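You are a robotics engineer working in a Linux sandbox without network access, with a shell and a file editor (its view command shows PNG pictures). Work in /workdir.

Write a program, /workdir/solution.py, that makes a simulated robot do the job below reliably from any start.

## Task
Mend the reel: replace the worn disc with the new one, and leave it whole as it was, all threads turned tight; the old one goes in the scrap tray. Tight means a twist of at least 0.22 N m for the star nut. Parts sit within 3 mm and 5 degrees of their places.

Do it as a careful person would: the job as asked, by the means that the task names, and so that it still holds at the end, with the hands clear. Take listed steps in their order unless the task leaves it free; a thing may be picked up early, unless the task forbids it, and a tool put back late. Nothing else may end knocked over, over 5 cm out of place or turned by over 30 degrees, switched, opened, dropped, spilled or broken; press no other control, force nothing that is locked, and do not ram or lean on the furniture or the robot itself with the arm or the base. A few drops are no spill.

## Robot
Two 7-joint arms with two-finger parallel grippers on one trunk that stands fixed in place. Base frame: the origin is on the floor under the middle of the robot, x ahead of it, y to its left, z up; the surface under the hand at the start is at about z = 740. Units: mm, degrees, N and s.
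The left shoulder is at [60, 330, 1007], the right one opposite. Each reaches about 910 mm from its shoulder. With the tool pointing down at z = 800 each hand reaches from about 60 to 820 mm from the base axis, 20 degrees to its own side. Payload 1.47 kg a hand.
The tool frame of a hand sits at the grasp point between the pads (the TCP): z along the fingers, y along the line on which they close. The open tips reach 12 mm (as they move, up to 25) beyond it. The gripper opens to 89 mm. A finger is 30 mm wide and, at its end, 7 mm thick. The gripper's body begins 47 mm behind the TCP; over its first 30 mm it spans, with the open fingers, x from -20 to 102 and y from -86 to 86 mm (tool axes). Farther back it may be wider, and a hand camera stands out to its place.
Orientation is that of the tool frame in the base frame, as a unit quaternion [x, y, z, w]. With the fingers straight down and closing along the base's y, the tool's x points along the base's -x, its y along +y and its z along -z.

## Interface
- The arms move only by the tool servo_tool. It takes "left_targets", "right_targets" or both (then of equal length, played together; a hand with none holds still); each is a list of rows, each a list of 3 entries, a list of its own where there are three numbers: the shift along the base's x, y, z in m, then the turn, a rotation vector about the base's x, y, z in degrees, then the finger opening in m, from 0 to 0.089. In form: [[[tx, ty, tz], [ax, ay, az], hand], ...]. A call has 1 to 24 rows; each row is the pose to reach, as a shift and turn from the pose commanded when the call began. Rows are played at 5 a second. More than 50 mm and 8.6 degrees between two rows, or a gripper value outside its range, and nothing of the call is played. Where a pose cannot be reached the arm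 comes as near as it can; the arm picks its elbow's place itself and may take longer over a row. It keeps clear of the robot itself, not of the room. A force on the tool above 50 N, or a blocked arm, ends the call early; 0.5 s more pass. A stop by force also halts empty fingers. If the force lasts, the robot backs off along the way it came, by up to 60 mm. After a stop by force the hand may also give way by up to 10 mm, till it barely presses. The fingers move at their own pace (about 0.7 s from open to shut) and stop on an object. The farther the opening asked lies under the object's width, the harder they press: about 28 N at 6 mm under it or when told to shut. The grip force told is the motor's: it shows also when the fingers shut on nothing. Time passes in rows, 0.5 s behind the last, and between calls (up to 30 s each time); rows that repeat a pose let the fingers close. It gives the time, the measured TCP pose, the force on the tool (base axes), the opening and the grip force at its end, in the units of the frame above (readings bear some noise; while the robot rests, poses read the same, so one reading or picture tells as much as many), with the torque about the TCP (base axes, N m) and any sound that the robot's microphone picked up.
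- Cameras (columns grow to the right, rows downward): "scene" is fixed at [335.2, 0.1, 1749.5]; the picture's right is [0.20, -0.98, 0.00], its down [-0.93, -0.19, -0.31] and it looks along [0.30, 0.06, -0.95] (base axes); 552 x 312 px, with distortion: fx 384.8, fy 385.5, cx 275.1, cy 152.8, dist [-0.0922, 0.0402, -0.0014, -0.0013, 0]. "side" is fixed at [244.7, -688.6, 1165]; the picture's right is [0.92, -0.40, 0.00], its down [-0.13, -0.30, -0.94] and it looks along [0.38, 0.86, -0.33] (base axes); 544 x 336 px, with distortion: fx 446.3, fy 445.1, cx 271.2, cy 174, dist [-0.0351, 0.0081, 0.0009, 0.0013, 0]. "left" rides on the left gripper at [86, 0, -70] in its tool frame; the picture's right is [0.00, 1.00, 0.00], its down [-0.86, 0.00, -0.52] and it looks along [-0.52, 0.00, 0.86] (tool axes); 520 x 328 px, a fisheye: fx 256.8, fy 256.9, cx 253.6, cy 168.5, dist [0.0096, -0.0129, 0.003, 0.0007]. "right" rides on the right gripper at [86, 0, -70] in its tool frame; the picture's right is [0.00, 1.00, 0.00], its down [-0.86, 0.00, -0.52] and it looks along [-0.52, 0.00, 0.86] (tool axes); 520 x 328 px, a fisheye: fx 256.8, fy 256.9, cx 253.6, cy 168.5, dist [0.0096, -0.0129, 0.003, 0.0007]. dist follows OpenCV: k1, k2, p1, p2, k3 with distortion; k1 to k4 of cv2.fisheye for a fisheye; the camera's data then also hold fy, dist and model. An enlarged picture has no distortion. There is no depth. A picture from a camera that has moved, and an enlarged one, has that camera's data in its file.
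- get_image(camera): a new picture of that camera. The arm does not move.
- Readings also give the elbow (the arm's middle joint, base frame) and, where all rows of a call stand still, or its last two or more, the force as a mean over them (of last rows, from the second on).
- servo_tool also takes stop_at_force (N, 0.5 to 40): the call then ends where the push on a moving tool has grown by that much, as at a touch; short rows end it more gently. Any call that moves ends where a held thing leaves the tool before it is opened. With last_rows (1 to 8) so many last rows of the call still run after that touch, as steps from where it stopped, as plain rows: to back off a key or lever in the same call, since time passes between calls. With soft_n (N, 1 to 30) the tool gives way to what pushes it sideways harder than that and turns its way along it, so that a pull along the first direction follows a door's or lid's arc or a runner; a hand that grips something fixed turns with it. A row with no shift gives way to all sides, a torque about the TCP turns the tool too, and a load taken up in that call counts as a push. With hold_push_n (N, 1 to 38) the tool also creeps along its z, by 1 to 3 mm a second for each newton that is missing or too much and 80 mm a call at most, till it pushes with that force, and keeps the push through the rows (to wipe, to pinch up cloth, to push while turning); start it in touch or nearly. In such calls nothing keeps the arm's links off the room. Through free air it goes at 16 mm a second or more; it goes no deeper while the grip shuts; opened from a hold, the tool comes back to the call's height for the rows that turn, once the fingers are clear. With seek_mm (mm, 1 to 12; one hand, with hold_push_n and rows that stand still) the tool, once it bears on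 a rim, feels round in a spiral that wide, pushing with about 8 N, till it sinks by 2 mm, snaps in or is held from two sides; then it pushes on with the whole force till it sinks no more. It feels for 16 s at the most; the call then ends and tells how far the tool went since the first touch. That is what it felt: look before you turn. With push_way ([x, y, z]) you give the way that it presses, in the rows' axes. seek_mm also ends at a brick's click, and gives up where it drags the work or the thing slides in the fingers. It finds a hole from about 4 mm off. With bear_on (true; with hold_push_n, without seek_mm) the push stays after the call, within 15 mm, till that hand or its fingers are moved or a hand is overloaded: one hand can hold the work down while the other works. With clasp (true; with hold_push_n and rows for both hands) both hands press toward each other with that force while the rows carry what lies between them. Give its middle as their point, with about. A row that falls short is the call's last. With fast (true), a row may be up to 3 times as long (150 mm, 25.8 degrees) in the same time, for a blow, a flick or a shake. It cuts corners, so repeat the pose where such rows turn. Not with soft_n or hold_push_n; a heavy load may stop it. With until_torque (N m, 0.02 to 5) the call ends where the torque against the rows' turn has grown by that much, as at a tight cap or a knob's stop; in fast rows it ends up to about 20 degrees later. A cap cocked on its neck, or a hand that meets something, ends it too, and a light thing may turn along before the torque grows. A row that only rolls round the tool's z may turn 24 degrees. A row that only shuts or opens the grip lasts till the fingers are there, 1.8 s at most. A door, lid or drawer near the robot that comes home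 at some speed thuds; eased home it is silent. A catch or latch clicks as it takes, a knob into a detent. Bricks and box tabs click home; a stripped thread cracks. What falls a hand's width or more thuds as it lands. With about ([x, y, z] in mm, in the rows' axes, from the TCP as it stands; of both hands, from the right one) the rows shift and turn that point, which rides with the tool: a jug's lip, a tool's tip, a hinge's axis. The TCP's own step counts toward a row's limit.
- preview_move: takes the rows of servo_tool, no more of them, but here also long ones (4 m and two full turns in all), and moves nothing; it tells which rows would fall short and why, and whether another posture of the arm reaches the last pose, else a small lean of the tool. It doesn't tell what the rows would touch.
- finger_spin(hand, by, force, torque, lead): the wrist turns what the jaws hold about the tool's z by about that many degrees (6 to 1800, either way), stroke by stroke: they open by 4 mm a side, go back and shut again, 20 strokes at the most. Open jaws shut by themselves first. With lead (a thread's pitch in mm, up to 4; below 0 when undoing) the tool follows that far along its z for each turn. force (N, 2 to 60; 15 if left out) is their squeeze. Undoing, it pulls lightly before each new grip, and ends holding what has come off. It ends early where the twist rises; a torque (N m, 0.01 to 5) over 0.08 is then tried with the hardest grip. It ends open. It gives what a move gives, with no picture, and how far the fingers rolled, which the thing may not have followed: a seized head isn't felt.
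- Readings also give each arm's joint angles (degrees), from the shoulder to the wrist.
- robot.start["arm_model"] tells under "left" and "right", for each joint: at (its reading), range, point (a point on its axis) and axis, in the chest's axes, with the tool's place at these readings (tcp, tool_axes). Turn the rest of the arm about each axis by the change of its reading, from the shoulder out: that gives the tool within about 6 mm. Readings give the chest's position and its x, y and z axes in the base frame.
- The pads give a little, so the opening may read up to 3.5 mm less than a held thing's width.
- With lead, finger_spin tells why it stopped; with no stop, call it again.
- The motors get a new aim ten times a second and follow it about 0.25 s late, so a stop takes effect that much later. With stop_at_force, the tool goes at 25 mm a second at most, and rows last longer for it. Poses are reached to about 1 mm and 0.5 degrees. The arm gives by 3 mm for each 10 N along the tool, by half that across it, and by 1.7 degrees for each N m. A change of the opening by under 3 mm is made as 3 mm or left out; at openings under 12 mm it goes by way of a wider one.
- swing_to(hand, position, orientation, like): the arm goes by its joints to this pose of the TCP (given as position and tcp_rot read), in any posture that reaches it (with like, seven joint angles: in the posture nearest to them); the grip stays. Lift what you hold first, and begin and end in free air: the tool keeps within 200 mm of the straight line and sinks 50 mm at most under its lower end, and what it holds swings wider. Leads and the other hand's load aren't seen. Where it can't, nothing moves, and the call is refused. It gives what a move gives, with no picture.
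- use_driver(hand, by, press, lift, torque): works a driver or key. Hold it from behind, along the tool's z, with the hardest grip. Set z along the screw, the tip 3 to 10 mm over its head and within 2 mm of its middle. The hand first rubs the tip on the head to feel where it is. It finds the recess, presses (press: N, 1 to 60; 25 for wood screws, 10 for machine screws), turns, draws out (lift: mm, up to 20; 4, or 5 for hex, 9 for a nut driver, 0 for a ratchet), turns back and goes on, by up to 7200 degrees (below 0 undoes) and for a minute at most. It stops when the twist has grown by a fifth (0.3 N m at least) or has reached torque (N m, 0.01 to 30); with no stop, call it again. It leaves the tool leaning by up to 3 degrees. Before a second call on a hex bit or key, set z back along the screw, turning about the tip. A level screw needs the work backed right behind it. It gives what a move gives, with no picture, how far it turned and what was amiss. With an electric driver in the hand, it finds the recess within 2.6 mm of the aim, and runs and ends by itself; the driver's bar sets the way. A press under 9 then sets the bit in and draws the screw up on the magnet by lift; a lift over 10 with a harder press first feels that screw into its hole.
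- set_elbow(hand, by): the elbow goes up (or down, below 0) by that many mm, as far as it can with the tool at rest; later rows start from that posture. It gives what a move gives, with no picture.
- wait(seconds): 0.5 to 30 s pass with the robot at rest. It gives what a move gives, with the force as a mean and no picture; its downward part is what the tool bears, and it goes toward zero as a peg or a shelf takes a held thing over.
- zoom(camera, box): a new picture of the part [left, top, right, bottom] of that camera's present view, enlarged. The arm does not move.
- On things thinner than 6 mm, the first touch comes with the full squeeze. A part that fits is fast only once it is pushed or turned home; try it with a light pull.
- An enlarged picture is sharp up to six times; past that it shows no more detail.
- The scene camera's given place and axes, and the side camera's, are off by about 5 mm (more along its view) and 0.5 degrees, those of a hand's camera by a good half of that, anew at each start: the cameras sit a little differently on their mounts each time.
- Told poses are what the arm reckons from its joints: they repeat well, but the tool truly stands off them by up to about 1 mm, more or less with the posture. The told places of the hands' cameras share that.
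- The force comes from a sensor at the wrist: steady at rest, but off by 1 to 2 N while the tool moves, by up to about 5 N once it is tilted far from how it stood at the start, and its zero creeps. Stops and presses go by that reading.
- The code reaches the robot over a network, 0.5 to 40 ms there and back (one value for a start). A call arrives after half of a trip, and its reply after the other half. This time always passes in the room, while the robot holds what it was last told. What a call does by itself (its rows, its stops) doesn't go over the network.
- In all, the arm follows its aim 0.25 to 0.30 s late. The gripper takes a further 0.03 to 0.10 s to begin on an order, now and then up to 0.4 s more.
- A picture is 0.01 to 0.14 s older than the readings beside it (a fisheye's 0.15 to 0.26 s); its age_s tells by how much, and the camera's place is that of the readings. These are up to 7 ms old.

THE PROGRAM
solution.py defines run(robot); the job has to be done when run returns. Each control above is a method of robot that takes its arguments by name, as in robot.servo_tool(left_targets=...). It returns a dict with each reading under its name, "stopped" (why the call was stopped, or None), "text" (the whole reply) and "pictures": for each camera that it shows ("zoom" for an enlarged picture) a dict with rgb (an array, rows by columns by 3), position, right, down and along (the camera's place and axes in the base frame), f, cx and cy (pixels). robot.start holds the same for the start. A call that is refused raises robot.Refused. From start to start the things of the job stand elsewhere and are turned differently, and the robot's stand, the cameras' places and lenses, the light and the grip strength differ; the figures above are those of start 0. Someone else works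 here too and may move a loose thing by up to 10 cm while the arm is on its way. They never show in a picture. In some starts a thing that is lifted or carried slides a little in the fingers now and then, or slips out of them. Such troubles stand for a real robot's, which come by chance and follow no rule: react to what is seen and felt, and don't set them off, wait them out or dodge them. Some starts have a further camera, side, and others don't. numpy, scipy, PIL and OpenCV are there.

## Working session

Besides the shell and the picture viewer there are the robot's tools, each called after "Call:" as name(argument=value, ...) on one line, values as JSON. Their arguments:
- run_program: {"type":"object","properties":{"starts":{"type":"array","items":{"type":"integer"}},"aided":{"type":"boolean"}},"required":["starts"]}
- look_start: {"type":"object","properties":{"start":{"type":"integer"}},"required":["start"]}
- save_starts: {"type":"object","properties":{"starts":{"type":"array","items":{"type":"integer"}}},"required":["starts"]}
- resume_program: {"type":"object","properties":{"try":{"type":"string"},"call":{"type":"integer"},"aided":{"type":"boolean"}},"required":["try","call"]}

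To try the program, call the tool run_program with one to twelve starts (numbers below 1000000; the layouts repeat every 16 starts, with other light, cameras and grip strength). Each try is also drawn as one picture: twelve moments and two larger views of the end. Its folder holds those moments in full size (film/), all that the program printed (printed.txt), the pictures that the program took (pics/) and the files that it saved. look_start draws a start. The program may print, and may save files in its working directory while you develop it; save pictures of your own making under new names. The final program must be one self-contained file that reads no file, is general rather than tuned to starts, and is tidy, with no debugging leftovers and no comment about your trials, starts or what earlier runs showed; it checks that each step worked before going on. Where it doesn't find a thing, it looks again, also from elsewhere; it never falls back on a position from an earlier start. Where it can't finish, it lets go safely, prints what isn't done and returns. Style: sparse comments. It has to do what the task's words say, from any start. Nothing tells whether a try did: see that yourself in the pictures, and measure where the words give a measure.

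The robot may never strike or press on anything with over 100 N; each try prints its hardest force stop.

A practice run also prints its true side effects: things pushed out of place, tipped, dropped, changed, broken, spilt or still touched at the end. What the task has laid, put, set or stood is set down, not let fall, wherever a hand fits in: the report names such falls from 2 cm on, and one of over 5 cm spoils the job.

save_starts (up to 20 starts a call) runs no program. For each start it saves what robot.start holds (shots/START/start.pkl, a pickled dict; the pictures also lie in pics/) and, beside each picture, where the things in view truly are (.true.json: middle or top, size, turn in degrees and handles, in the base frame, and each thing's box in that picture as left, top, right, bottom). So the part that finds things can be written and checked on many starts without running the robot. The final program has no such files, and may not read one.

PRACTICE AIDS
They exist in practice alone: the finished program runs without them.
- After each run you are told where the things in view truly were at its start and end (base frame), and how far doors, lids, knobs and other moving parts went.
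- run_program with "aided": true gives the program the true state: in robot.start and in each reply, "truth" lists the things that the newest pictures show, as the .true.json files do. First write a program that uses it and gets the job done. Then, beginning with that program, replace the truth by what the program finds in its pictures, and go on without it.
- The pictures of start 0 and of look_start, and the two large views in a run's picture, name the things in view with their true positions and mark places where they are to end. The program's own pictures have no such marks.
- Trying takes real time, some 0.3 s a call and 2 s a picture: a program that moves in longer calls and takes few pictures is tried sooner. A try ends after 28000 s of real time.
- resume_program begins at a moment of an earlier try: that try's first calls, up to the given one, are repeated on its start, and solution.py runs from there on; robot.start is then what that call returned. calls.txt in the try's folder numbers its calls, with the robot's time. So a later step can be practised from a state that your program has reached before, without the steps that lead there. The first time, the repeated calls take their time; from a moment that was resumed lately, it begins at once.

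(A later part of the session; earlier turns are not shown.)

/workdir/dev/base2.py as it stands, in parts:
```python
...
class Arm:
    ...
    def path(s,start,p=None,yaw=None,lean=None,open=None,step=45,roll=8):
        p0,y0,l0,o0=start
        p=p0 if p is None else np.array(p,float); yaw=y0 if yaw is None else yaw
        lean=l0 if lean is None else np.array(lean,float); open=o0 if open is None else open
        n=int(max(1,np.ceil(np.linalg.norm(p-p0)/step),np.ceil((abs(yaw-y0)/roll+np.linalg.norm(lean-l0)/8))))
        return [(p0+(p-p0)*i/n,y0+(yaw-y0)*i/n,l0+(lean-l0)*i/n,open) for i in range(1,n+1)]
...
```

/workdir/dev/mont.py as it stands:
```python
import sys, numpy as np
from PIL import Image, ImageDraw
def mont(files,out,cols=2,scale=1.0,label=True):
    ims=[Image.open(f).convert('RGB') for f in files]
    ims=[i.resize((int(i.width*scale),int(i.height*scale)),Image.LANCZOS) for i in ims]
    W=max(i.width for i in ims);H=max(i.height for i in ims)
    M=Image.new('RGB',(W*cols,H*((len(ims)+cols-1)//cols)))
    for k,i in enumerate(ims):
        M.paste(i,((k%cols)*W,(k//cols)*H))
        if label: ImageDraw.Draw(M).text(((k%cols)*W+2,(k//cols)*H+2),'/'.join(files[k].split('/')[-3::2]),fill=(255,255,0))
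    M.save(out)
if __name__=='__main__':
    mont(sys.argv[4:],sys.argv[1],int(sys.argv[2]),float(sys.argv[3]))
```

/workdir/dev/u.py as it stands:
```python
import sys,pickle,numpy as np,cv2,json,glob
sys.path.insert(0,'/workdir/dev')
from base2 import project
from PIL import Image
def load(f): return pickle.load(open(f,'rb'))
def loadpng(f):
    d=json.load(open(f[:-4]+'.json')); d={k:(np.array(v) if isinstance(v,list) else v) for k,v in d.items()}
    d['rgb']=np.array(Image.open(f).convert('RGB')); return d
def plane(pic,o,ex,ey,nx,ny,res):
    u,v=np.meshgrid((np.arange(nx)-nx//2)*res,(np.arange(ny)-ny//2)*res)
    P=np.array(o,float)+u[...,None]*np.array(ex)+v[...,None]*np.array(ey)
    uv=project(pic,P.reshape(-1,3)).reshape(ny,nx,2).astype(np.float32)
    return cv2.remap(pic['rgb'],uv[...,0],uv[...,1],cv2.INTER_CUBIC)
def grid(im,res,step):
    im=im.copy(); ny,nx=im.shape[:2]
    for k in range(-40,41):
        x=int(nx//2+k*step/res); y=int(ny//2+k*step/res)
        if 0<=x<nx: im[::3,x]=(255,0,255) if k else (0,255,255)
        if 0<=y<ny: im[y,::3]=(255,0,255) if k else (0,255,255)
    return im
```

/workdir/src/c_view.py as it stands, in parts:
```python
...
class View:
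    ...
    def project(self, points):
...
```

```bash
cd /workdir && head -60 runs/013_start12/printed.txt | cut -c1-200; grep -n "worn" runs/013_start7/printed.txt | head -5; tail -30 runs/013_start7/calls.txt | cut -c1-250 | head -12
```

```text
   6.7 c3 p1   reel [564.  36.] -> [590.6  46.5 841. ] score 0.33
   8.0 c5 p2   reel [564.  50.] -> [589.9  47.4 841. ] score 0.34
  11.7 c9 p4   reel [568.  46.] -> [590.3  47.3 841. ] score 0.30
  12.9 c11 p5   reel [544.  28.] -> [563.9  21.9 841. ] score 0.19
  24.3 c17 p7   reel [596.  34.] -> [591.   46.5 841. ] score 0.35
  25.7 c19 p8   reel [564.  26.] -> [589.9  45.9 841. ] score 0.29
  31.9 c23 p10   reel [588.  62.] -> [590.9  47.6 841. ] score 0.37
  33.2 c25 p11   reel [558.  62.] -> [589.9  48.4 841. ] score 0.28
  58.8 c37 p15   reel [576.  50.] -> [590.2  46.3 841. ] score 0.33
  60.9 c39 p16   reel [578.  80.] -> [589.8  47.5 841. ] score 0.42
Trying again: the reel is not in sight
  74.2 c47 p19   reel [564.  36.] -> [589.7  46.1 841. ] score 0.31
  75.4 c49 p20   reel [564.  50.] -> [589.9  47.5 841. ] score 0.34
  79.9 c53 p22   reel [566.  50.] -> [590.5  46.5 841. ] score 0.32
  81.1 c55 p23   reel [584.  26.] -> [590.8  45.1 841. ] score 0.30
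  91.2 c61 p25   reel [594.  36.] -> [591.   47.2 841. ] score 0.33
  92.5 c63 p26   reel [566.  24.] -> [589.4  45.2 841. ] score 0.29
  97.3 c67 p28   reel [588.  62.] -> [590.9  47.5 841. ] score 0.38
  98.5 c69 p29   reel [558.  66.] -> [589.6  48.5 841. ] score 0.34
 110.8 c74 p30     elbow [ 230.   371.1 1247.9] [ 152.1  -29.2 -125.1   83.4  -23.8   79.7  -92. ] [ 620.9  200.2 1009.4]
 111.7 c75 p30        -> [ 224.1  357.8 1254. ] [ 156.9  -26.3 -132.8   83.8  -19.2   78.4  -94.7] [ 620.6  199.8 1009.6]
 124.5 c82 p32     elbow [ 257.1  335.1 1230.1] [ 165.3  -35.3 -121.3   87.   -30.9   75.1  -42.7] [573.9  50.5 960.2]
 125.4 c83 p32        -> [ 247.1  323.1 1239.1] [ 169.5  -31.9 -128.4   87.4  -25.8   73.2  -45.7] [573.6  50.3 960.3]
 126.2 c85 p33   reel [574.  50.] -> [589.9  46.9 841. ] score 0.35
 127.6 c86 p33     elbow [ 244.2  345.1 1241.1] [ 161.4  -31.9 -122.3   90.6  -28.    72.9  -46.6] [576.5  79.9 959.9]
 128.7 c87 p33        -> [ 222.9  313.  1255.1] [ 174.2  -25.  -140.9   91.   -16.6   70.   -53.6] [576.7  79.9 960.6]
 129.5 c89 p34   reel [576.  80.] -> [589.7  47.5 841. ] score 0.39
Trying again: the reel is not in sight
 142.6 c96 p36     elbow [ 256.  330. 1231.] [ 166.6  -35.1 -121.2   87.4  -30.4   74.7  -41.1] [563.8  35.2 959.6]
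 143.5 c97 p36        -> [ 246.8  320.1 1239.1] [ 170.3  -31.9 -127.4   87.8  -25.8   73.   -43.9] [563.7  35.6 959.7]
 144.3 c99 p37   reel [564.  36.] -> [590.2  46.9 841. ] score 0.31
 145.5 c100 p37     elbow [ 249.   334.9 1237.1] [ 164.8  -33.1 -121.8   89.4  -29.    74.   -42.9] [564.5  51.2 959.8]
 146.5 c101 p37        -> [ 240.9  325.  1243. ] [ 168.3  -30.5 -127.3   89.6  -25.2   72.6  -45.2] [564.3  50.3 959.9]
 147.2 c103 p38   reel [564.  50.] -> [590.   46.8 841. ] score 0.33
 151.1 c106 p39     elbow [ 256.1  335.  1231. ] [ 165.2  -35.3 -120.4   87.7  -31.    74.9  -41.6] [568.   44.5 959.8]
 152.1 c107 p39        -> [ 235.   308.  1247.1] [ 175.1  -28.4 -136.1   88.4  -20.3   71.3  -47.8] [568.   44.1 959.7]
 152.9 c109 p40   reel [568.  44.] -> [589.8  46.9 841. ] score 0.31
 154.1 c110 p40     elbow [ 257.2  305.9 1229.1] [ 175.2  -34.8 -129.2   83.   -27.2   74.9  -42. ] [568.3  13.7 960.2]
 155.0 c111 p40        -> [ 257.2  305.9 1229.1] [ 175.2  -34.7 -129.3   83.1  -27.1   74.9  -42. ] [568.3  13.9 960.4]
 155.8 c113 p41   reel [568.  14.] -> [589.8  45.5 841. ] score 0.30
 165.7 c118 p42     elbow [ 282.9  322.  1204.1] [ 170.4  -42.6 -120.6   77.2  -36.2   80.2  -41.3] [595.9  33.6 959.7]
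 166.7 c119 p42        -> [ 272.9  312.1 1214. ] [ 173.7  -39.2 -127.5   77.7  -30.9   78.   -44. ] [596.   33.5 959.8]
 167.4 c121 p43   reel [596.  34.] -> [590.6  46.9 841. ] score 0.36
 168.7 c122 p43     elbow [ 260.9  326.  1225.8] [ 168.1  -36.6 -120.2   85.9  -32.1   76.1  -39.3] [560.8  23.9 960.1]
 169.6 c123 p43        -> [ 252.9  317.1 1233.1] [ 171.3  -33.8 -125.9   86.2  -27.9   74.5  -41.8] [561.2  24.1 960.1]
 170.4 c125 p44   reel [562.  24.] -> [589.7  45.8 841. ] score 0.31
 175.4 c128 p45     elbow [ 262.  339. 1225.] [ 164.5  -36.9 -121.4   84.9  -31.8   76.1  -44.3] [588.2  64.2 960. ]
 176.4 c129 p45        -> [ 243.   313.1 1241.1] [ 174.1  -30.2 -137.    85.7  -21.    72.5  -50.4] [588.3  64.2 960.2]
 177.2 c131 p46   reel [588.  64.] -> [590.6  47.4 841. ] score 0.37
 178.4 c132 p46     elbow [ 227.   327.1 1254. ] [ 166.8  -26.8 -128.7   93.4  -22.    70.3  -47.4] [557.5  62.1 959.8]
 179.4 c133 p46        -> [ 217.2  313.1 1259. ] [ 173.2  -23.9 -137.4   93.6  -17.    69.2  -50.5] [557.6  62.  959.7]
 180.2 c135 p47   reel [558.  62.] -> [589.8  46.6 841. ] score 0.29
 191.8 c140 p48     elbow [ 228.   367.  1250.2] [ 153.6  -28.2 -127.4   83.4  -22.3   79.5  -93. ] [ 620.6  199.7 1011. ]
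 192.8 c141 p48        -> [ 220.1  348.  1257. ] [ 161.   -24.5 -138.7   83.9  -16.2   77.7  -96.8] [ 620.4  199.6 1010.1]
 205.8 c148 p50     elbow [ 261.   336.  1225.9] [ 165.2  -36.7 -120.    86.   -32.2   76.3  -41.9] [574.2  48.2 959.9]
 206.9 c149 p50        -> [ 239.   309.1 1244.1] [ 175.   -29.4 -136.1   87.1  -21.    72.2  -48.4] [574.   48.5 960.3]
 207.6 c151 p51   reel [574.  48.] -> [590.   46.5 841. ] score 0.35
 209.1 c152 p51     elbow [ 234.1  333.8 1249.1] [ 164.9  -28.7 -127.7   91.6  -23.9   71.5  -48.4] [571.6  77.7 959.8]
 210.0 c153 p51        -> [ 225.9  323.1 1254. ] [ 169.5  -26.1 -134.3   92.   -19.8   70.3  -51. ] [571.6  77.8 959.9]
 210.8 c155 p52   reel [572.  78.] -> [589.2  47.4 841. ] score 0.37
34: 192.2 c119 p17   mounted? worn disc +2.5 yaw 0.0 score 0.59 T[640, 101] z776 y-90 t0
35:Trying again: the fingers met something on the way to the worn disc
36: 200.2 c123 p18   mounted? worn disc +4.0 yaw 0.0 score 0.59 T[640, 101] z776 y-90 t0
37:Trying again: the fingers met something on the way to the worn disc
38: 208.1 c127 p19   mounted? worn disc +4.1 yaw 0.0 score 0.61 T[640, 101] z776 y-90 t0
130 216.1 s servo_tool
131 216.1 s zoom
132 221.8 s servo_tool
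133 222.6 s servo_tool
134 223.9 s servo_tool
135 224.0 s zoom
136 229.8 s servo_tool
137 230.6 s servo_tool
138 231.9 s servo_tool
139 231.9 s zoom
140 237.7 s servo_tool
141 238.4 s servo_tool
```

```bash
cd /workdir && ls runs/013_start12/pics | grep png | sed -n 1,12p; python3 dev/mont.py /tmp/m.png 3 1.0 $(ls runs/013_start12/pics/*zoom.png | head -2) runs/013_start11/pics/120_left.png runs/013_start11/pics/121_zoom.png runs/013_start4/pics/135_zoom.png runs/013_start4/pics/134_left.png; python3 -c "import mujoco; print(mujoco.__version__)"
```

```text
000_left.png
000_right.png
000_scene.png
000_side.png
004_zoom.png
006_zoom.png
008_left.png
010_zoom.png
013_zoom.png
017_right.png
021_zoom.png
023_zoom.png
3.10.0
```

View /tmp/m.png

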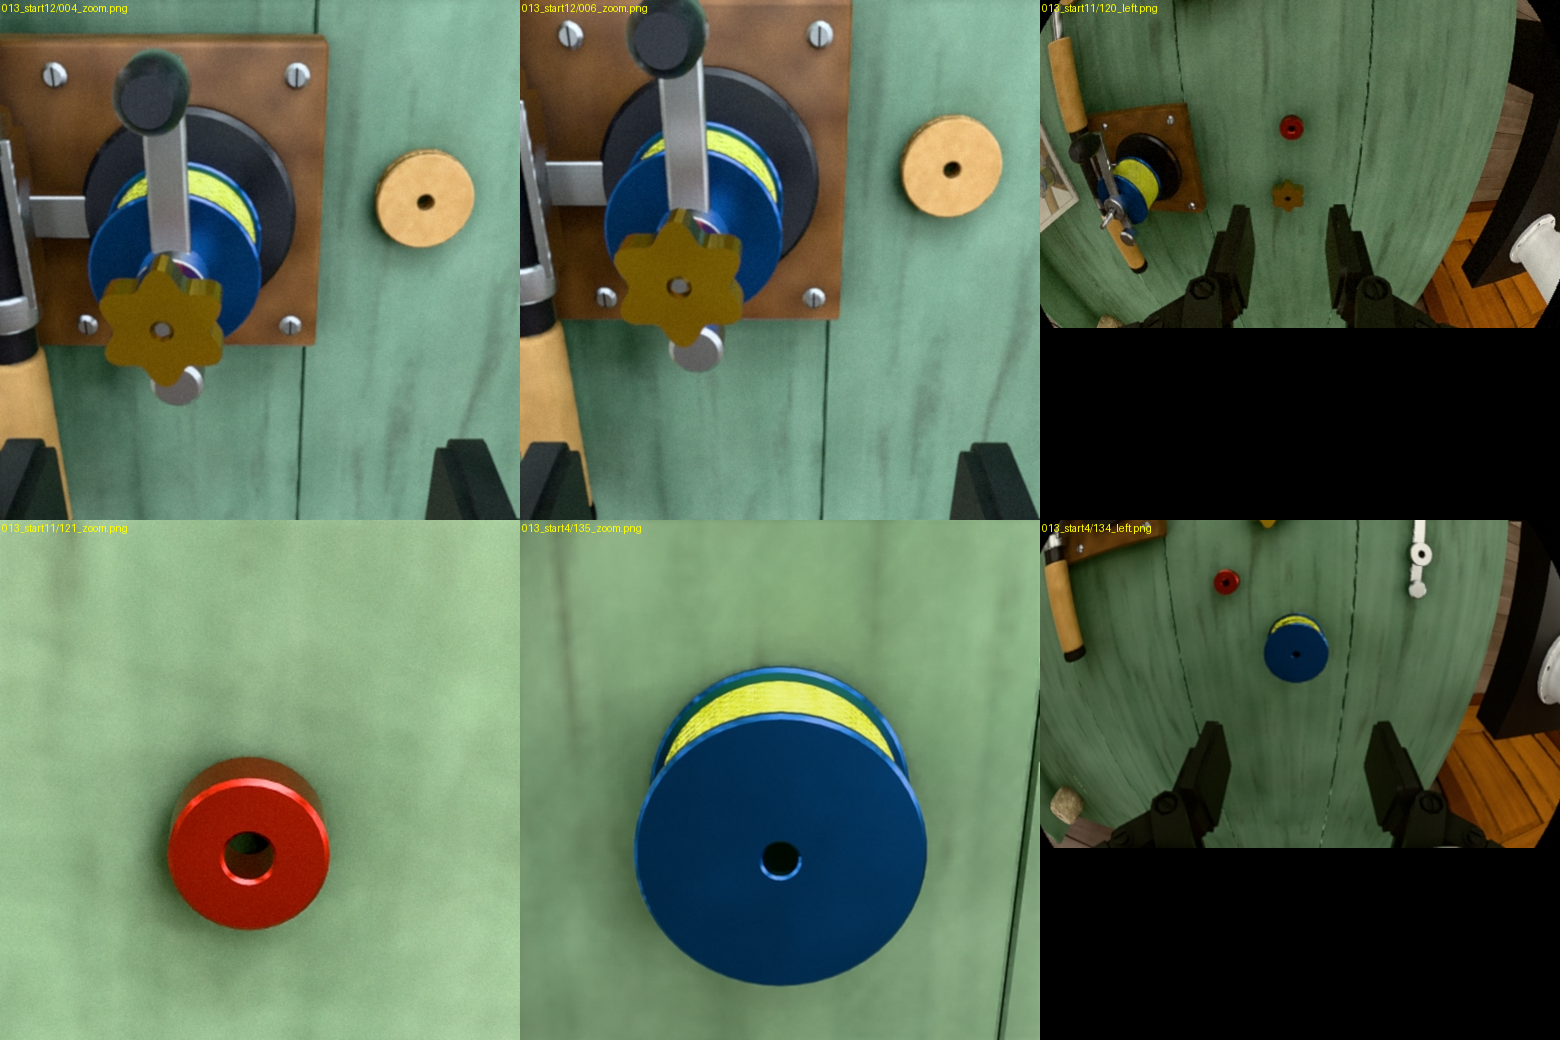

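```bash
cd /workdir && cat > dev/crop.py <<'EOF'
import sys,glob,numpy as np
sys.path.insert(0,'/workdir/dev')
from u import *
def crops(run,p,first=0,half=45,n=8,size=300):
    out=[]
    for f in sorted(glob.glob(f'{run}/pics/*.png')):
        k=int(f.split('/')[-1].split('_')[0])
        if k<first: continue
        pic=loadpng(f); d=np.array(p,float)-pic['position']
        if d@pic['along']<20: continue
        uv=project(pic,np.array([p],float))[0]; H,W=pic['rgb'].shape[:2]
        if not(10<uv[0]<W-10 and 10<uv[1]<H-10): continue
        h=half*pic['f']/np.linalg.norm(d)
        im=Image.fromarray(pic['rgb']).crop((int(uv[0]-h),int(uv[1]-h),int(uv[0]+h),int(uv[1]+h))).resize((size,size),Image.BICUBIC)
        from PIL import ImageDraw
        ImageDraw.Draw(im).text((2,2),f.split('/')[-1],fill=(255,255,0)); out.append((h,im))
    out.sort(key=lambda t:-t[0]); return [i for _,i in out[:n]]
def sheet(ims,cols,out):
    W,H=ims[0].size; M=Image.new('RGB',(W*cols,H*((len(ims)+cols-1)//cols)))
    for k,i in enumerate(ims): M.paste(i,((k%cols)*W,(k//cols)*H))
    M.save(out)
if __name__=='__main__':
    sheet(crops('runs/013_start11',(471,274,751),140,75,5)+crops('runs/013_start4',(582,147,757),150,50,5)+crops('runs/013_start2',(557,116,751),112,75,5),5,'/tmp/m.png')
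EOF
python3 dev/crop.py
```

```text
(no output)
```

View /tmp/m.png

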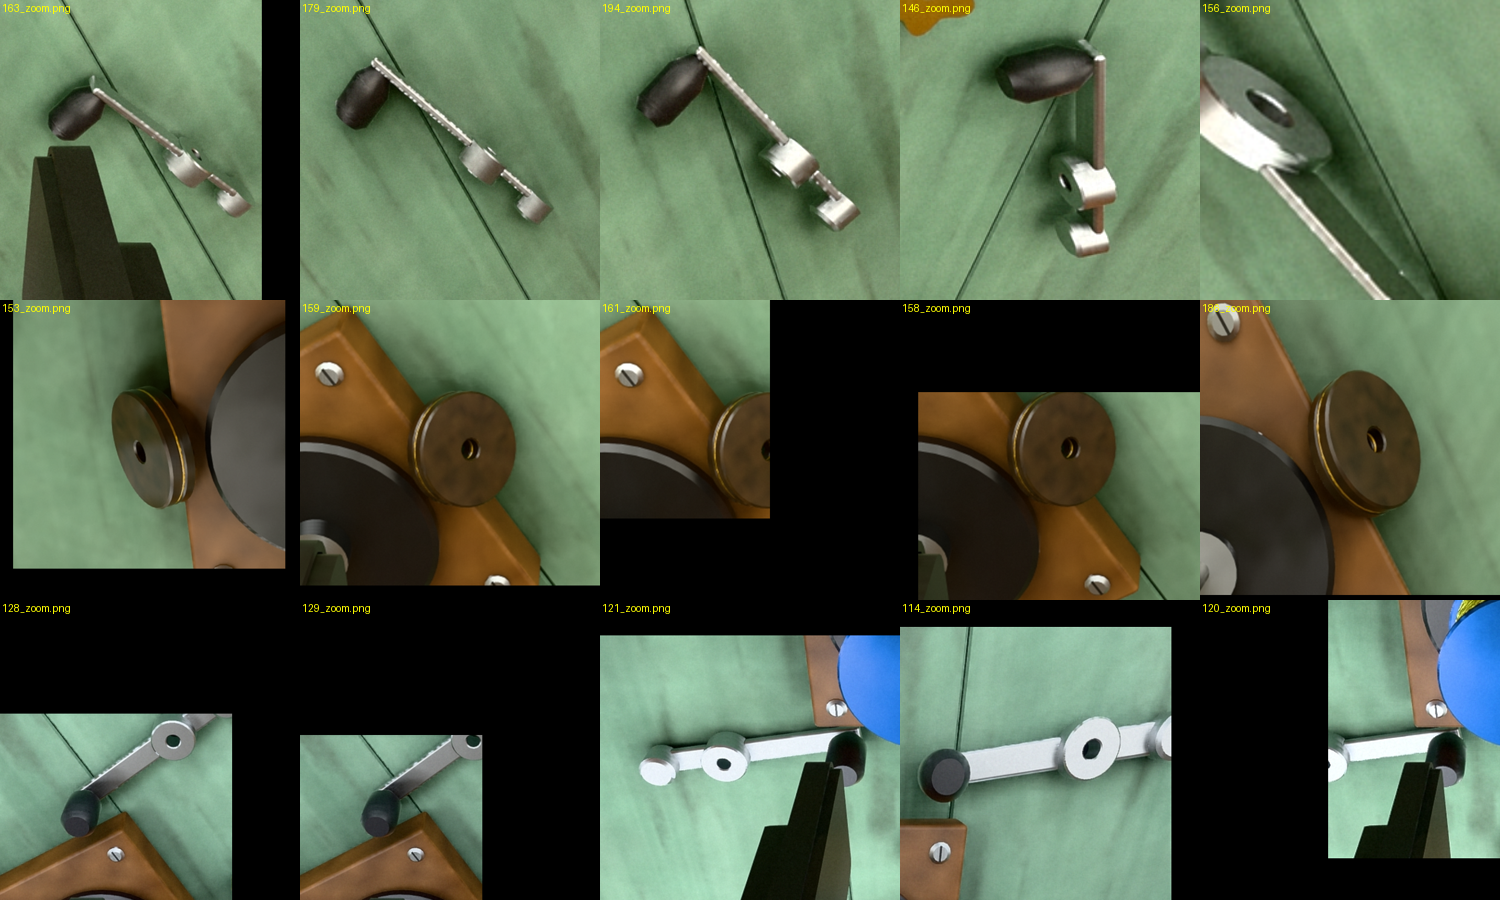

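```bash
cd /workdir; grep -h "grip worn\|bench 7" runs/013_start*/printed.txt | cut -c1-120; grep -B3 -A3 "did not close on the spool" runs/013_start3/printed.txt | cut -c1-170; grep -h -A2 "short" runs/013_start*/printed.txt | cut -c1-220 | head -20; grep -B4 -A3 "lost sight of the scrap" runs/013_start13/printed.txt | cut -c1-160; grep -c elbow runs/013_start*/printed.txt
```

```text
  24.1 c13 p4   bench 739.74 crank -90.5 score 0.31 tray [ 687.6 -180.9]
 192.0 c117 p17   grip worn disc [590.7 100.  806.8] w 38.1 f 25.7 F [-0.7  1.2  2.8]
 227.1 c138 p22   grip worn disc [472.7   8.2 766. ] w 38.1 f 24.9 F [ 0.1 -0.1  0.4]
  34.3 c24 p4   bench 738.84 crank -89.6 score 0.34 tray [613.2 -79.4]
 481.2 c371 p109   bench 739.54 crank -89.6 score 0.29 tray [ 586.7 -188.2]
 661.1 c485 p122   grip worn disc [589.6  49.4 806.5] w 37.8 f 25.1 F [-0.6  0.8  2.9]
 672.6 c492 p123   grip worn disc [589.5  48.9 806.5] w 37.8 f 25.2 F [-0.6  0.3  3.2]
 716.7 c521 p128   grip worn disc [443.2 -11.4 765.7] w 37.4 f 24.1 F [ 1.1 -0.2  2.5]
  25.1 c13 p4   bench 739.44 crank -88.9 score 0.28 tray [ 533.5 -119.4]
 191.7 c113 p17   grip worn disc [590.2 149.1 806.6] w 38.0 f 25.6 F [-0.5  0.1  0.5]
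 242.6 c142 p25   grip worn disc [404.5   8.8 765.6] w 37.3 f 23.7 F [ 0.3 -0.3  0. ]
  25.4 c13 p4   bench 739.44 crank -90.2 score 0.34 tray [648. -80.]
  25.1 c13 p4   bench 739.64 crank -90.5 score 0.29 tray [ 660.5 -145.8]
 200.4 c123 p18   grip worn disc [639.9 100.3 807. ] w 37.9 f 25.3 F [ 1.7 -0.1  0.3]
  24.2 c13 p4   bench 739.64 crank -90.5 score 0.27 tray [ 516.1 -116.7]
 191.7 c113 p17   grip worn disc [639.7 151.  806.9] w 38.0 f 25.2 F [1.9 0.6 2.3]
  24.2 c13 p4   bench 740.34 crank -90.3 score 0.30 tray [464.9 -67.3]
  24.9 c13 p4   bench 740.54 crank -90.5 score 0.29 tray [ 653.1 -145.8]
 191.1 c112 p17   grip worn disc [640.4 100.9 807.5] w 38.0 f 24.7 F [-0.7  0.2  3.2]
 201.9 c119 p18   grip worn disc [640.5 101.3 807.4] w 38.0 f 25.2 F [-2.3  2.2  3.4]
  26.0 c14 p4   bench 738.84 crank -89.6 score 0.33 tray [ 555.3 -121. ]
  48.0 c31 p12   bench 739.44 crank -90.7 score 0.28 tray [ 631.2 -237.2]
 219.7 c133 p25   grip worn disc [590.3  48.5 806.5] w 38.0 f 24.6 F [-0.5 -1.9  2.3]
 256.3 c154 p30   grip worn disc [331.4   1.1 765.5] w 37.3 f 23.4 F [-0.2 -0.3  0.2]
 296.5 c193 p54   grip worn disc [ 494.2 -129.1  765.6] w 37.5 f 24.9 F [ 0.3 -0.3  0.9]
 318.3 c205 p57   grip worn disc [ 494.1 -127.8  765.4] w 38.0 f 25.1 F [-0.1 -0.4  0. ]
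  24.5 c13 p4   bench 739.24 crank -89.6 score 0.26 tray [ 573.4 -190.2]
 198.0 c117 p17   grip worn disc [589.5  50.8 806.4] w 38.0 f 25.1 F [-0.8  0.4  2.6]
 275.8 c161 p29   plan cost 3.0 left yaw 180 tilt 0
 280.5 c164 p30   last look [556.5 226.9 739.6] yaw 0.0 score 0.73 T[563, 226] z740 y-88 t0
 285.9 c167 p30   grip spool [556.3 226.3 771.9] w 43.9 f 0.0 F [0.1 0.  0.2]
Trying again: the fingers did not close on the spool
 292.5 c173 p32   loose? spool [614. 216.] 0.92 -> [615.3 217.7 739.6] yaw 0.0 score 0.66 T[614, 218] z740 y-89 t0
 292.5 c173 p32   plan cost 2.6 left yaw 60 tilt 0
 295.5 c176 p33   last look [614.3 217.9 739.6] yaw 0.0 score 0.73 T[614, 218] z740 y-89 t0
 407.0 c265 p56     short [-2.3 -6.4 -1.3 -0.4  0. ] [ 73.2  46.4 -65.   95.7  45.2  68.1 123.4] []
 407.0 c265 p56     elbow [ 171.   125.7 1193. ] [ 73.2  46.4 -65.   95.7  45.2  68.1 123.4] [588.1  94.4 869.2]
 408.3 c266 p56        -> [ 197.   199.1 1235.9] [ 52.6  30.8 -34.3  97.5  19.9  58.1 137.6] [588.3  94.3 868.9]
--
 676.0 c494 p123     short [  4.4 114.1  -0.1  -4.9  -3.2] [175.2 -73.1 -91.   69.9 -72.9  92.1 -19.2] ['row 3 (row 3: joint 1 at its end (1 is at the shoulder); short by 25.0 mm and 1.0 degrees)']
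 676.0 c494 p123     elbow [ 344.   301.  1090.9] [175.2 -73.1 -91.   69.9 -72.9  92.1 -19.2] [584.1 -59.3 899.4]
 676.9 c495 p123        -> [ 341.9  301.  1096.1] [175.3 -71.7 -92.8  70.  -71.   90.9 -19.5] [584.2 -59.1 899.3]
 677.6 c496 p123     short [  4.5 114.2  -0.3  -4.9  -3.2] [175.3 -71.8 -92.8  70.  -71.   90.9 -19.5] ['row 1 (row 1: joint 1 at its end (1 is at the shoulder); short by 38.0 mm and 2.0 degrees)']
 677.6 c496 p123     elbow [ 341.9  301.  1096.1] [175.3 -71.8 -92.8  70.  -71.   90.9 -19.5] [584.2 -59.2 899.2]
 678.5 c497 p123        -> [ 341.9  301.  1096.1] [175.3 -71.7 -92.8  70.  -71.   90.9 -19.5] [584.2 -59.2 899.3]
 182.6 c109 p16   loose? spool [384. 256.] 0.94 -> [384.4 257.9 739.4] yaw 0.0 score 0.79 T[384, 259] z740 y-90 t0
 182.6 c109 p16 DONE take off the spool
 184.7 c111 p17   mounted? worn disc +-0.2 yaw 0.0 score 0.55 T[590, 150] z776 y-90 t0
 191.7 c113 p17   grip worn disc [590.2 149.1 806.6] w 38.0 f 25.6 F [-0.5  0.1  0.5]
Trying again: lost sight of the scrap tray
 204.2 c120 p18   set down worn disc at [404.    8.  739.4] gap -0.1
 219.2 c131 p22   loose? worn disc [404.   6.] 0.88 -> [404.    8.6 739.4] yaw 0.0 score 0.79 T[404, 10] z740 y-91 t0
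 219.2 c131 p22   plan cost 1.3 right yaw -130 tilt 0
runs/013_start10/printed.txt:1
runs/013_start11/printed.txt:13
runs/013_start12/printed.txt:63
runs/013_start13/printed.txt:0
runs/013_start2/printed.txt:0
runs/013_start3/printed.txt:0
runs/013_start4/printed.txt:0
runs/013_start5/printed.txt:0
runs/013_start6/printed.txt:0
runs/013_start7/printed.txt:4
runs/013_start8/printed.txt:0
runs/013_start9/printed.txt:0
```

```bash
cd /workdir && cat > dev/kin.py <<'EOF'
import pickle,numpy as np
from scipy.spatial.transform import Rotation as R
from scipy.optimize import least_squares
np.set_printoptions(precision=1,suppress=True,linewidth=200)
S=pickle.load(open('/workdir/shots/0/start.pkl','rb'))
def fk(side,q):
    m=S['arm_model'][side]; P=np.array(m['point'],float); A=np.array(m['axis'],float); tcp=np.array(m['tcp'],float); T=np.array(m['tool_axes'],float)
    Rr=np.eye(3); t=np.zeros(3); pts=[]
    for i in range(7):
        p=Rr@P[i]+t; a=Rr@A[i]; pts.append(p)
        r=R.from_rotvec(a/np.linalg.norm(a)*np.radians(q[i]-m['at'][i])).as_matrix()
        Rr=r@Rr; t=r@(t-p)+p
    c=np.array(S['chest position'])
    return Rr@tcp+t+c,(Rr@T.T),np.array(pts)+c
def att(yaw,tilt=0): return R.from_euler('ZY',[yaw,tilt+180],degrees=True)
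def ik(side,pos,rot,q0,fix=None):
    def f(q):
        p,M,_=fk(side,q); e=list(p-pos)+list(200*(R.from_matrix(M)*rot.inv()).as_rotvec())
        e+= [3*(q[fix[0]]-fix[1])] if fix else list(1e-3*(q-q0))
        return e
    r=least_squares(f,q0); return r.x,r.cost
if __name__=='__main__':
    for s in ('left','right'):
        m=S['arm_model'][s]; print(s,m['at'],m['range']); print(np.array(m['point'])); print(np.round(np.array(m['axis']),2).tolist())
    for pos,yaw,tilt,q0 in [((690,150,898),90,0,[171.4,-47.4,-139.4,68.7,-29.9,74,-59.2]),((584,-59,899),90,0,[175,-73,-91,70,-73,92,-19]),((574,50,960),90,0,[165,-35,-121,87,-31,75,-43])]:
        print(pos); q=np.array(q0,float)
        q,_=ik('left',np.array(pos),att(yaw,tilt),q)
        for d in (-1,1):
            qq=q.copy()
            for k in range(9):
                qq,c=ik('left',np.array(pos),att(yaw,tilt),qq,(2,q[2]+d*k*20))
                if c<1: print('  ',qq,fk('left',qq)[2][3])
EOF
python3 dev/kin.py
```

```text
left [63.52, -36.22, -24.51, 118.71, -14.26, 94.76, -137.88] [[-175.0, 175.0], [-116.0, 118.0], [-175.0, 175.0], [-3.0, 181.0], [-175.0, 175.0], [-95.0, 178.0], [-175.0, 175.0]]
[[ 60.  330.    0. ]
 [ 60.  330.    0. ]
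 [-17.2 485.  236.4]
 [ 19.5 460.2 264.6]
 [280.8 249.7 368.2]
 [280.8 249.7 368.2]
 [337.3 198.8 271.3]]
[[0.0, 0.0, -1.0], [0.9, 0.45, 0.0], [0.26, -0.53, -0.81], [0.67, 0.71, -0.25], [-0.74, 0.67, -0.08], [0.67, 0.74, 0.0], [-0.0, 0.0, 1.0]]
right [84.25, -17.67, -50.89, 116.45, -14.08, 75.31, -141.64] [[-175.0, 175.0], [-116.0, 118.0], [-175.0, 175.0], [-3.0, 181.0], [-175.0, 175.0], [-95.0, 178.0], [-175.0, 175.0]]
[[  60.  -330.     0. ]
 [  60.  -330.     0. ]
 [  51.1 -418.5  279.2]
 [  94.8 -391.1  289.2]
 [ 381.2 -188.5  275.3]
 [ 381.2 -188.5  275.3]
 [ 440.9 -141.3  178.3]]
[[0.0, 0.0, 1.0], [-1.0, 0.1, 0.0], [-0.03, -0.3, 0.95], [-0.55, 0.8, 0.24], [0.76, 0.6, -0.25], [-0.62, 0.78, 0.0], [0.0, 0.0, -1.0]]
(690, 150, 898)
   [ 171.5  -47.5 -139.4   68.7  -30.    73.9  -59.4] [ 305.6  332.4 1175.2]
   [ 182.8  -42.5 -159.4   69.6  -14.6   70.3  -66.6] [ 293.2  300.  1189.5]
   [ 195.6  -40.9 -179.4   69.9   -0.4   69.2  -73.8] [ 282.9  267.5 1194. ]
   [ 208.3  -42.3 -199.4   69.7   13.8   70.2  -81. ] [ 274.3  234.5 1190. ]
   [ 219.8  -47.1 -219.4   68.8   29.    73.6  -88.3] [ 267.6  200.5 1176.3]
   [ 228.5  -55.6 -239.4   67.4   46.1   80.2  -95.2] [ 264.   167.5 1150.2]
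   [ 233.1  -67.3 -259.4   65.8   65.    90.2 -100.6] [ 265.8  141.9 1111. ]
   [ 233.1  -80.4 -279.4   65.    85.1  102.5 -103.2] [ 274.2  131.5 1064.2]
   [ 228.8  -92.8 -299.4   65.3  105.9  115.2 -102.2] [ 288.1  139.1 1018.4]
   [ 171.5  -47.5 -139.4   68.7  -30.    73.9  -59.4] [ 305.6  332.4 1175.2]
   [ 162.9  -56.2 -119.4   67.3  -47.2   80.7  -52.5] [ 320.1  362.  1148.2]
   [158.7 -68.1 -99.4  65.8 -66.2  90.9 -47.2] [ 335.1  382.  1108.3]
   [159.  -81.2 -79.4  65.  -86.3 103.3 -44.8] [ 347.5  385.2 1061.2]
   [ 163.5  -93.5  -59.4   65.4 -107.2  115.9  -46. ] [ 354.9  370.3 1015.7]
   [ 171.7 -103.4  -39.4   67.  -129.4  127.   -51.4] [356.2 339.9 978.2]
   [ 183.  -110.   -19.4   69.  -153.9  134.8  -61.2] [351.  297.6 952.9]
   [ 196.4 -112.3    0.6   69.9 -180.8  137.6  -74.5] [339.4 248.5 944.1]
   [ 209.7 -109.7   20.6   68.9 -207.6  134.4  -87.6] [323.1 201.1 954.1]
(584, -59, 899)
   [178.3 -72.5 -92.   66.4 -73.2  95.1 -24.9] [ 341.6  286.2 1092.9]
   [ 180.9  -59.7 -112.    67.7  -53.6   83.7  -29.5] [ 322.3  277.3 1137.4]
   [ 188.1  -49.6 -132.    69.3  -35.7   75.6  -36.1] [ 298.1  256.6 1169.7]
   [ 198.8  -43.3 -152.    70.4  -19.9   71.   -43.3] [ 274.2  231.1 1188.4]
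   [ 211.4  -40.4 -172.    70.9   -5.5   69.1  -50.6] [ 252.2  204.3 1196.2]
   [ 224.5  -40.7 -192.    70.8    8.4   69.3  -57.7] [ 232.   176.7 1195.3]
   [ 236.8  -44.3 -212.    70.2   23.    71.7  -65. ] [ 213.   147.7 1185.5]
   [ 246.9  -51.4 -232.    68.9   39.2   77.   -72.2] [ 196.1  117.2 1164.3]
   [ 253.2  -62.2 -252.    67.4   57.5   85.9  -78.5] [ 184.9   89.1 1129.1]
   [178.3 -72.5 -92.   66.4 -73.2  95.1 -24.9] [ 341.6  286.2 1092.9]
   [180.2 -85.9 -72.   66.  -93.6 108.1 -23.7] [ 351.   278.9 1044.1]
   [ 186.3  -97.7  -52.    66.8 -114.9  120.5  -26.4] [348.5 256.7 999.8]
   [ 195.8 -106.6  -32.    68.7 -137.8  130.8  -33.5] [334.9 223.4 965.6]
   [ 208.3 -111.8  -12.    70.5 -163.5  137.1  -45. ] [311.3 182.7 945.6]
   [ 222.2 -112.3    8.    70.7 -191.   137.7  -59. ] [280.5 140.2 943.6]
   [ 235.1 -108.    28.    69.1 -217.2  132.4  -71.3] [248.  103.9 960.3]
   [ 245.3  -99.7   48.    67.1 -240.6  122.9  -79.3] [218.9  78.7 991.9]
   [ 252.   -88.4   68.    66.  -262.2  110.7  -82.8] [ 196.6   67.  1034.5]
(574, 50, 960)
   [ 165.4  -35.5 -121.2   86.8  -30.9   75.3  -42.6] [ 257.5  335.2 1229.6]
   [ 178.3  -27.5 -141.2   87.7  -17.8   71.1  -50.3] [ 232.5  302.4 1247.9]
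   [ 193.5  -23.7 -161.2   88.1   -8.    69.5  -56.4] [ 215.1  275.5 1255. ]
   [ 209.6  -22.7 -181.2   88.2    0.5   69.1  -61.7] [ 201.3  251.2 1256.7]
   [ 225.6  -24.  -201.2   88.1    9.1   69.6  -67.1] [ 188.4  226.1 1254.4]
   [ 240.7  -28.2 -221.2   87.6   19.2   71.4  -73.3] [ 175.1  196.  1246.4]
   [ 253.1  -36.9 -241.2   86.6   32.8   76.1  -81.3] [ 161.2  155.9 1226. ]
   [ 259.9  -52.1 -261.2   84.7   51.4   86.4  -90.5] [ 152.6  106.7 1180.4]
   [ 259.   -71.7 -281.2   82.9   72.8  102.8  -97.6] [ 162.9   69.9 1108.4]
   [ 165.4  -35.5 -121.2   86.8  -30.9   75.3  -42.6] [ 257.5  335.2 1229.6]
   [ 157.7  -49.9 -101.2   85.   -48.9   84.7  -33.4] [ 293.1  370.  1187.7]
   [157.6 -69.3 -81.2  83.1 -70.2 100.6 -25.8] [ 330.7  385.3 1117.8]
   [164.1 -87.8 -61.2  82.4 -91.6 118.8 -23.3] [ 353.4  365.5 1043.5]
   [ 175.1 -101.7  -41.2   83.4 -113.9  135.1  -26.9] [356.9 321.  986.2]
   [ 189.5 -110.7  -21.2   86.  -140.7  147.7  -38. ] [344.4 263.5 949.2]
   [ 207.4 -114.4   -1.2   88.2 -177.5  153.8  -59.8] [315.7 196.2 933.7]
   [ 225.8 -111.4   18.8   86.3 -215.5  148.9  -82.7] [275.2 133.5 946.1]
   [ 240.6 -103.    38.8   83.6 -243.2  136.9  -95. ] [233.5  89.6 980.7]
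```

```bash
cd /workdir && ls runs/013_start13/pics | grep png | sed -n 20,26p; ls runs/013_start11/pics | grep png | sed -n 30,50p | tr '\n' ' '; python3 - <<'EOF'
import json
d=json.load(open('shots/0/pics/000_right.true.json')) if __import__('os').path.exists('shots/0/pics/000_right.true.json') else None
print(d)
EOF
ls shots/0 shots/0/pics
```

```text
136_zoom.png
138_zoom.png
144_left.png
153_left.png
157_right.png
160_left.png
161_zoom.png
157_zoom.png 158_zoom.png 159_zoom.png 162_left.png 163_zoom.png 165_zoom.png 166_zoom.png 167_zoom.png 170_right.png 171_zoom.png 172_zoom.png 173_zoom.png 174_zoom.png 178_left.png 179_zoom.png 180_zoom.png 181_zoom.png 182_zoom.png 185_right.png 186_zoom.png 187_zoom.png {'time_s': 0.0, 'things': [{'name': 'new disc', 'centre': [604.0, -8.0, 744.0], 'size': [38.0, 38.0, 9.0], 'yaw': 118.0, 'tilt': 0, 'foot_top_z': [740.0, 749.0], 'box': [318, 173, 341, 194]}, {'name': 'reel spool', 'centre': [590.0, 150.0, 802.0], 'size': [54.0, 54.0, 34.0], 'yaw': -90.0, 'tilt': 0, 'foot_top_z': [785.0, 819.0], 'box': [404, 176, 440, 214]}, {'name': 'reel crank', 'centre': [590.0, 136.0, 835.0], 'size': [110.0, 22.0, 32.0], 'yaw': -90.0, 'tilt': 0, 'foot_top_z': [819.0, 851.0], 'box': [395, 194, 448, 219]}, {'name': 'spring collar', 'centre': [590.0, 150.0, 836.0], 'size': [22.0, 22.0, 10.0], 'yaw': -90.0, 'tilt': 0, 'foot_top_z': [831.0, 841.0], 'box': [425, 199, 438, 210]}, {'name': 'star nut', 'centre': [590.0, 150.0, 847.0], 'size': [37.0, 33.0, 13.0], 'yaw': -90.0, 'tilt': 0, 'foot_top_z': [841.0, 854.0], 'box': [425, 201, 446, 223]}, {'name': 'worn disc', 'centre': [590.0, 150.0, 780.0], 'size': [38.0, 38.0, 9.0], 'yaw': -90.0, 'tilt': 0, 'foot_top_z': [776.0, 785.0]}, {'name': 'scrap tray', 'top': [658.0, -152.0, 744.0], 'size': [110.0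, 90.0], 'yaw': -81.0}, {'name': 'scrap tray', 'centre': [658.0, -152.0, 752.0], 'size': [120.0, 100.0, 24.0], 'yaw': -81.0, 'tilt': 0, 'foot_top_z': [740.0, 764.0], 'box': [207, 181, 283, 238]}]}
shots/0:
pics
start.pkl

shots/0/pics:
000_left.json
000_left.png
000_left.true.json
000_right.json
000_right.png
000_right.true.json
000_scene.json
000_scene.png
000_scene.true.json
000_side.json
000_side.png
000_side.true.json
```

```bash
cd /workdir && ls runs/013_start13/pics | grep png | sed -n 17,21p; python3 dev/mont.py /tmp/m.png 3 1.0 runs/013_start11/pics/179_zoom.png runs/013_start11/pics/194_zoom.png runs/013_start11/pics/146_zoom.png $(ls runs/013_start13/pics/*.png | sed -n 18,19p) runs/013_start5/pics/$(ls runs/013_start5/pics | grep left.png | sed -n 4p)
```

```text
120_zoom.png
122_zoom.png
135_left.png
136_zoom.png
138_zoom.png
```

View /tmp/m.png

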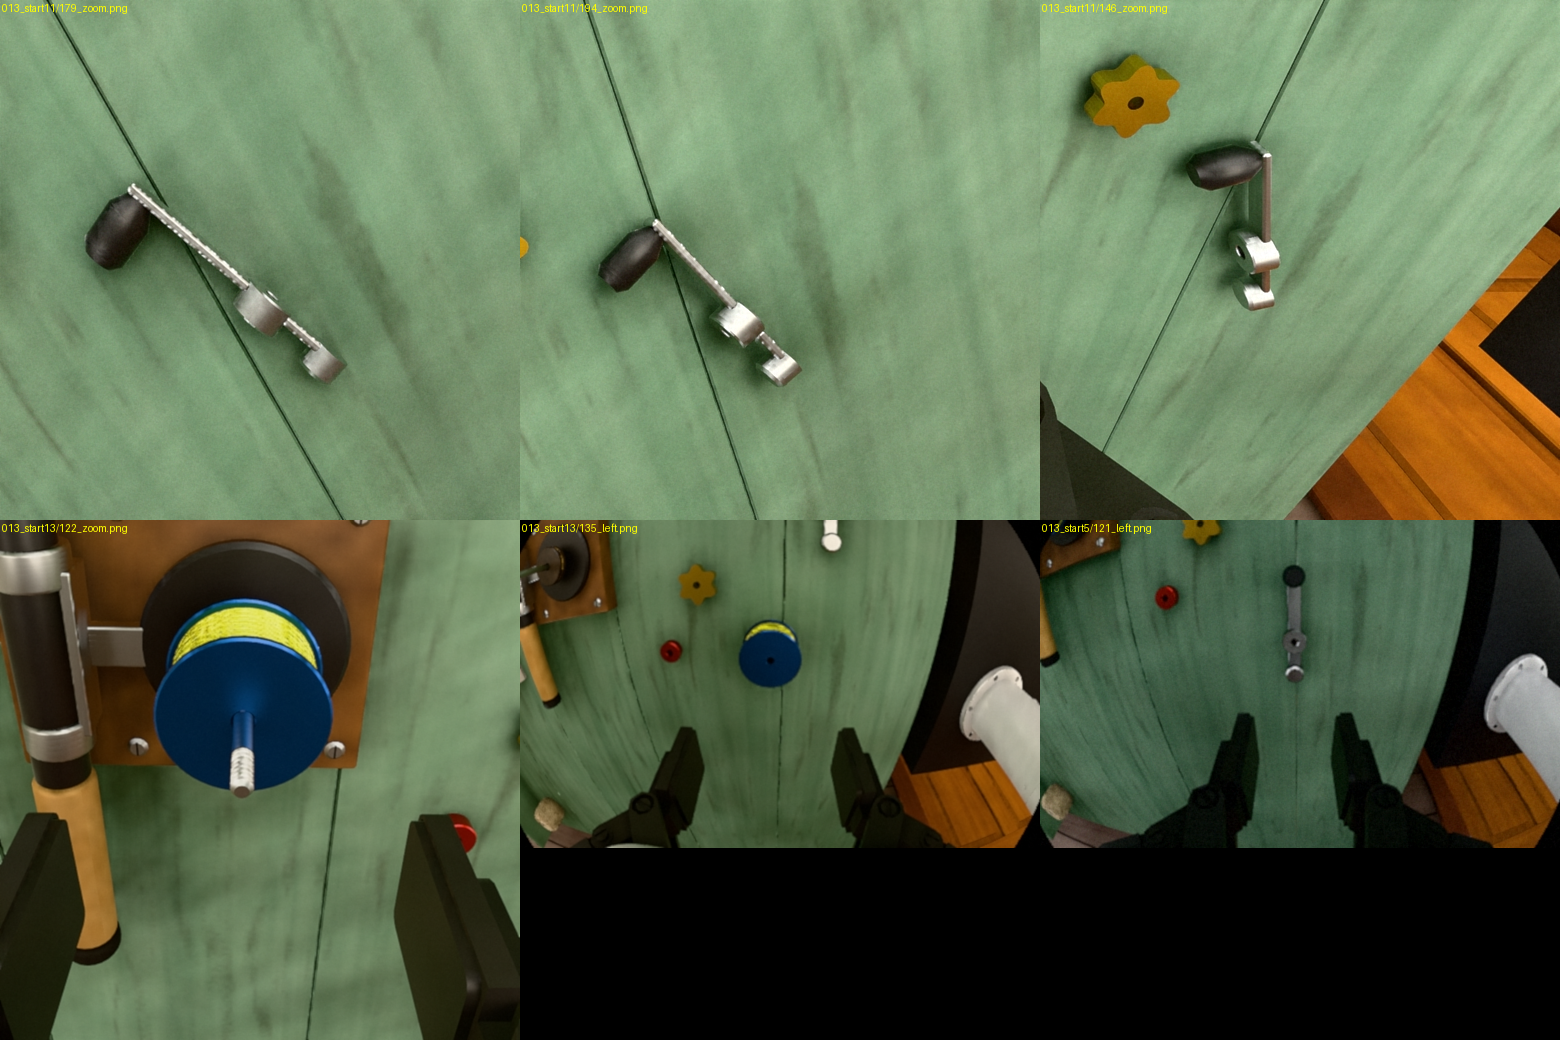

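```bash
cd /workdir && python3 - <<'EOF'
import sys; sys.path.insert(0,'dev')
from u import *
ims=[]
a=np.radians(-69); ex=np.array([np.cos(a),np.sin(a),0]); ey=np.array([-np.sin(a),np.cos(a),0])
for n in ('179','194'):
    pic=loadpng(f'runs/013_start11/pics/{n}_zoom.png'); print(pic['position'])
    for s in (1,):
        im=plane(pic,(471,274,750),ex,-ey,1300,500,0.1); ims.append(grid(im,0.1,5))
Image.fromarray(np.vstack(ims)).save('/tmp/m.png')
EOF
ls runs/013_start13/pics | grep png | sed -n 22,30p; grep -n "" runs/013_start13/calls.txt | sed -n 135,147p
```

```text
[ 435.2  205.4 1079.1]
[ 575.8  125.4 1079.4]
144_left.png
153_left.png
157_right.png
160_left.png
161_zoom.png
165_zoom.png
167_zoom.png
170_zoom.png
177_right.png
135:135 233.8 s servo_tool
136:136 233.8 s zoom
137:137 235.7 s servo_tool
138:138 237.0 s servo_tool
139:139 237.0 s zoom
140:140 238.1 s servo_tool
141:141 241.4 s servo_tool
142:142 242.6 s servo_tool
143:143 244.9 s servo_tool
144:144 247.3 s servo_tool
145:145 247.3 s get_image
146:146 248.6 s servo_tool
147:147 251.4 s servo_tool
```

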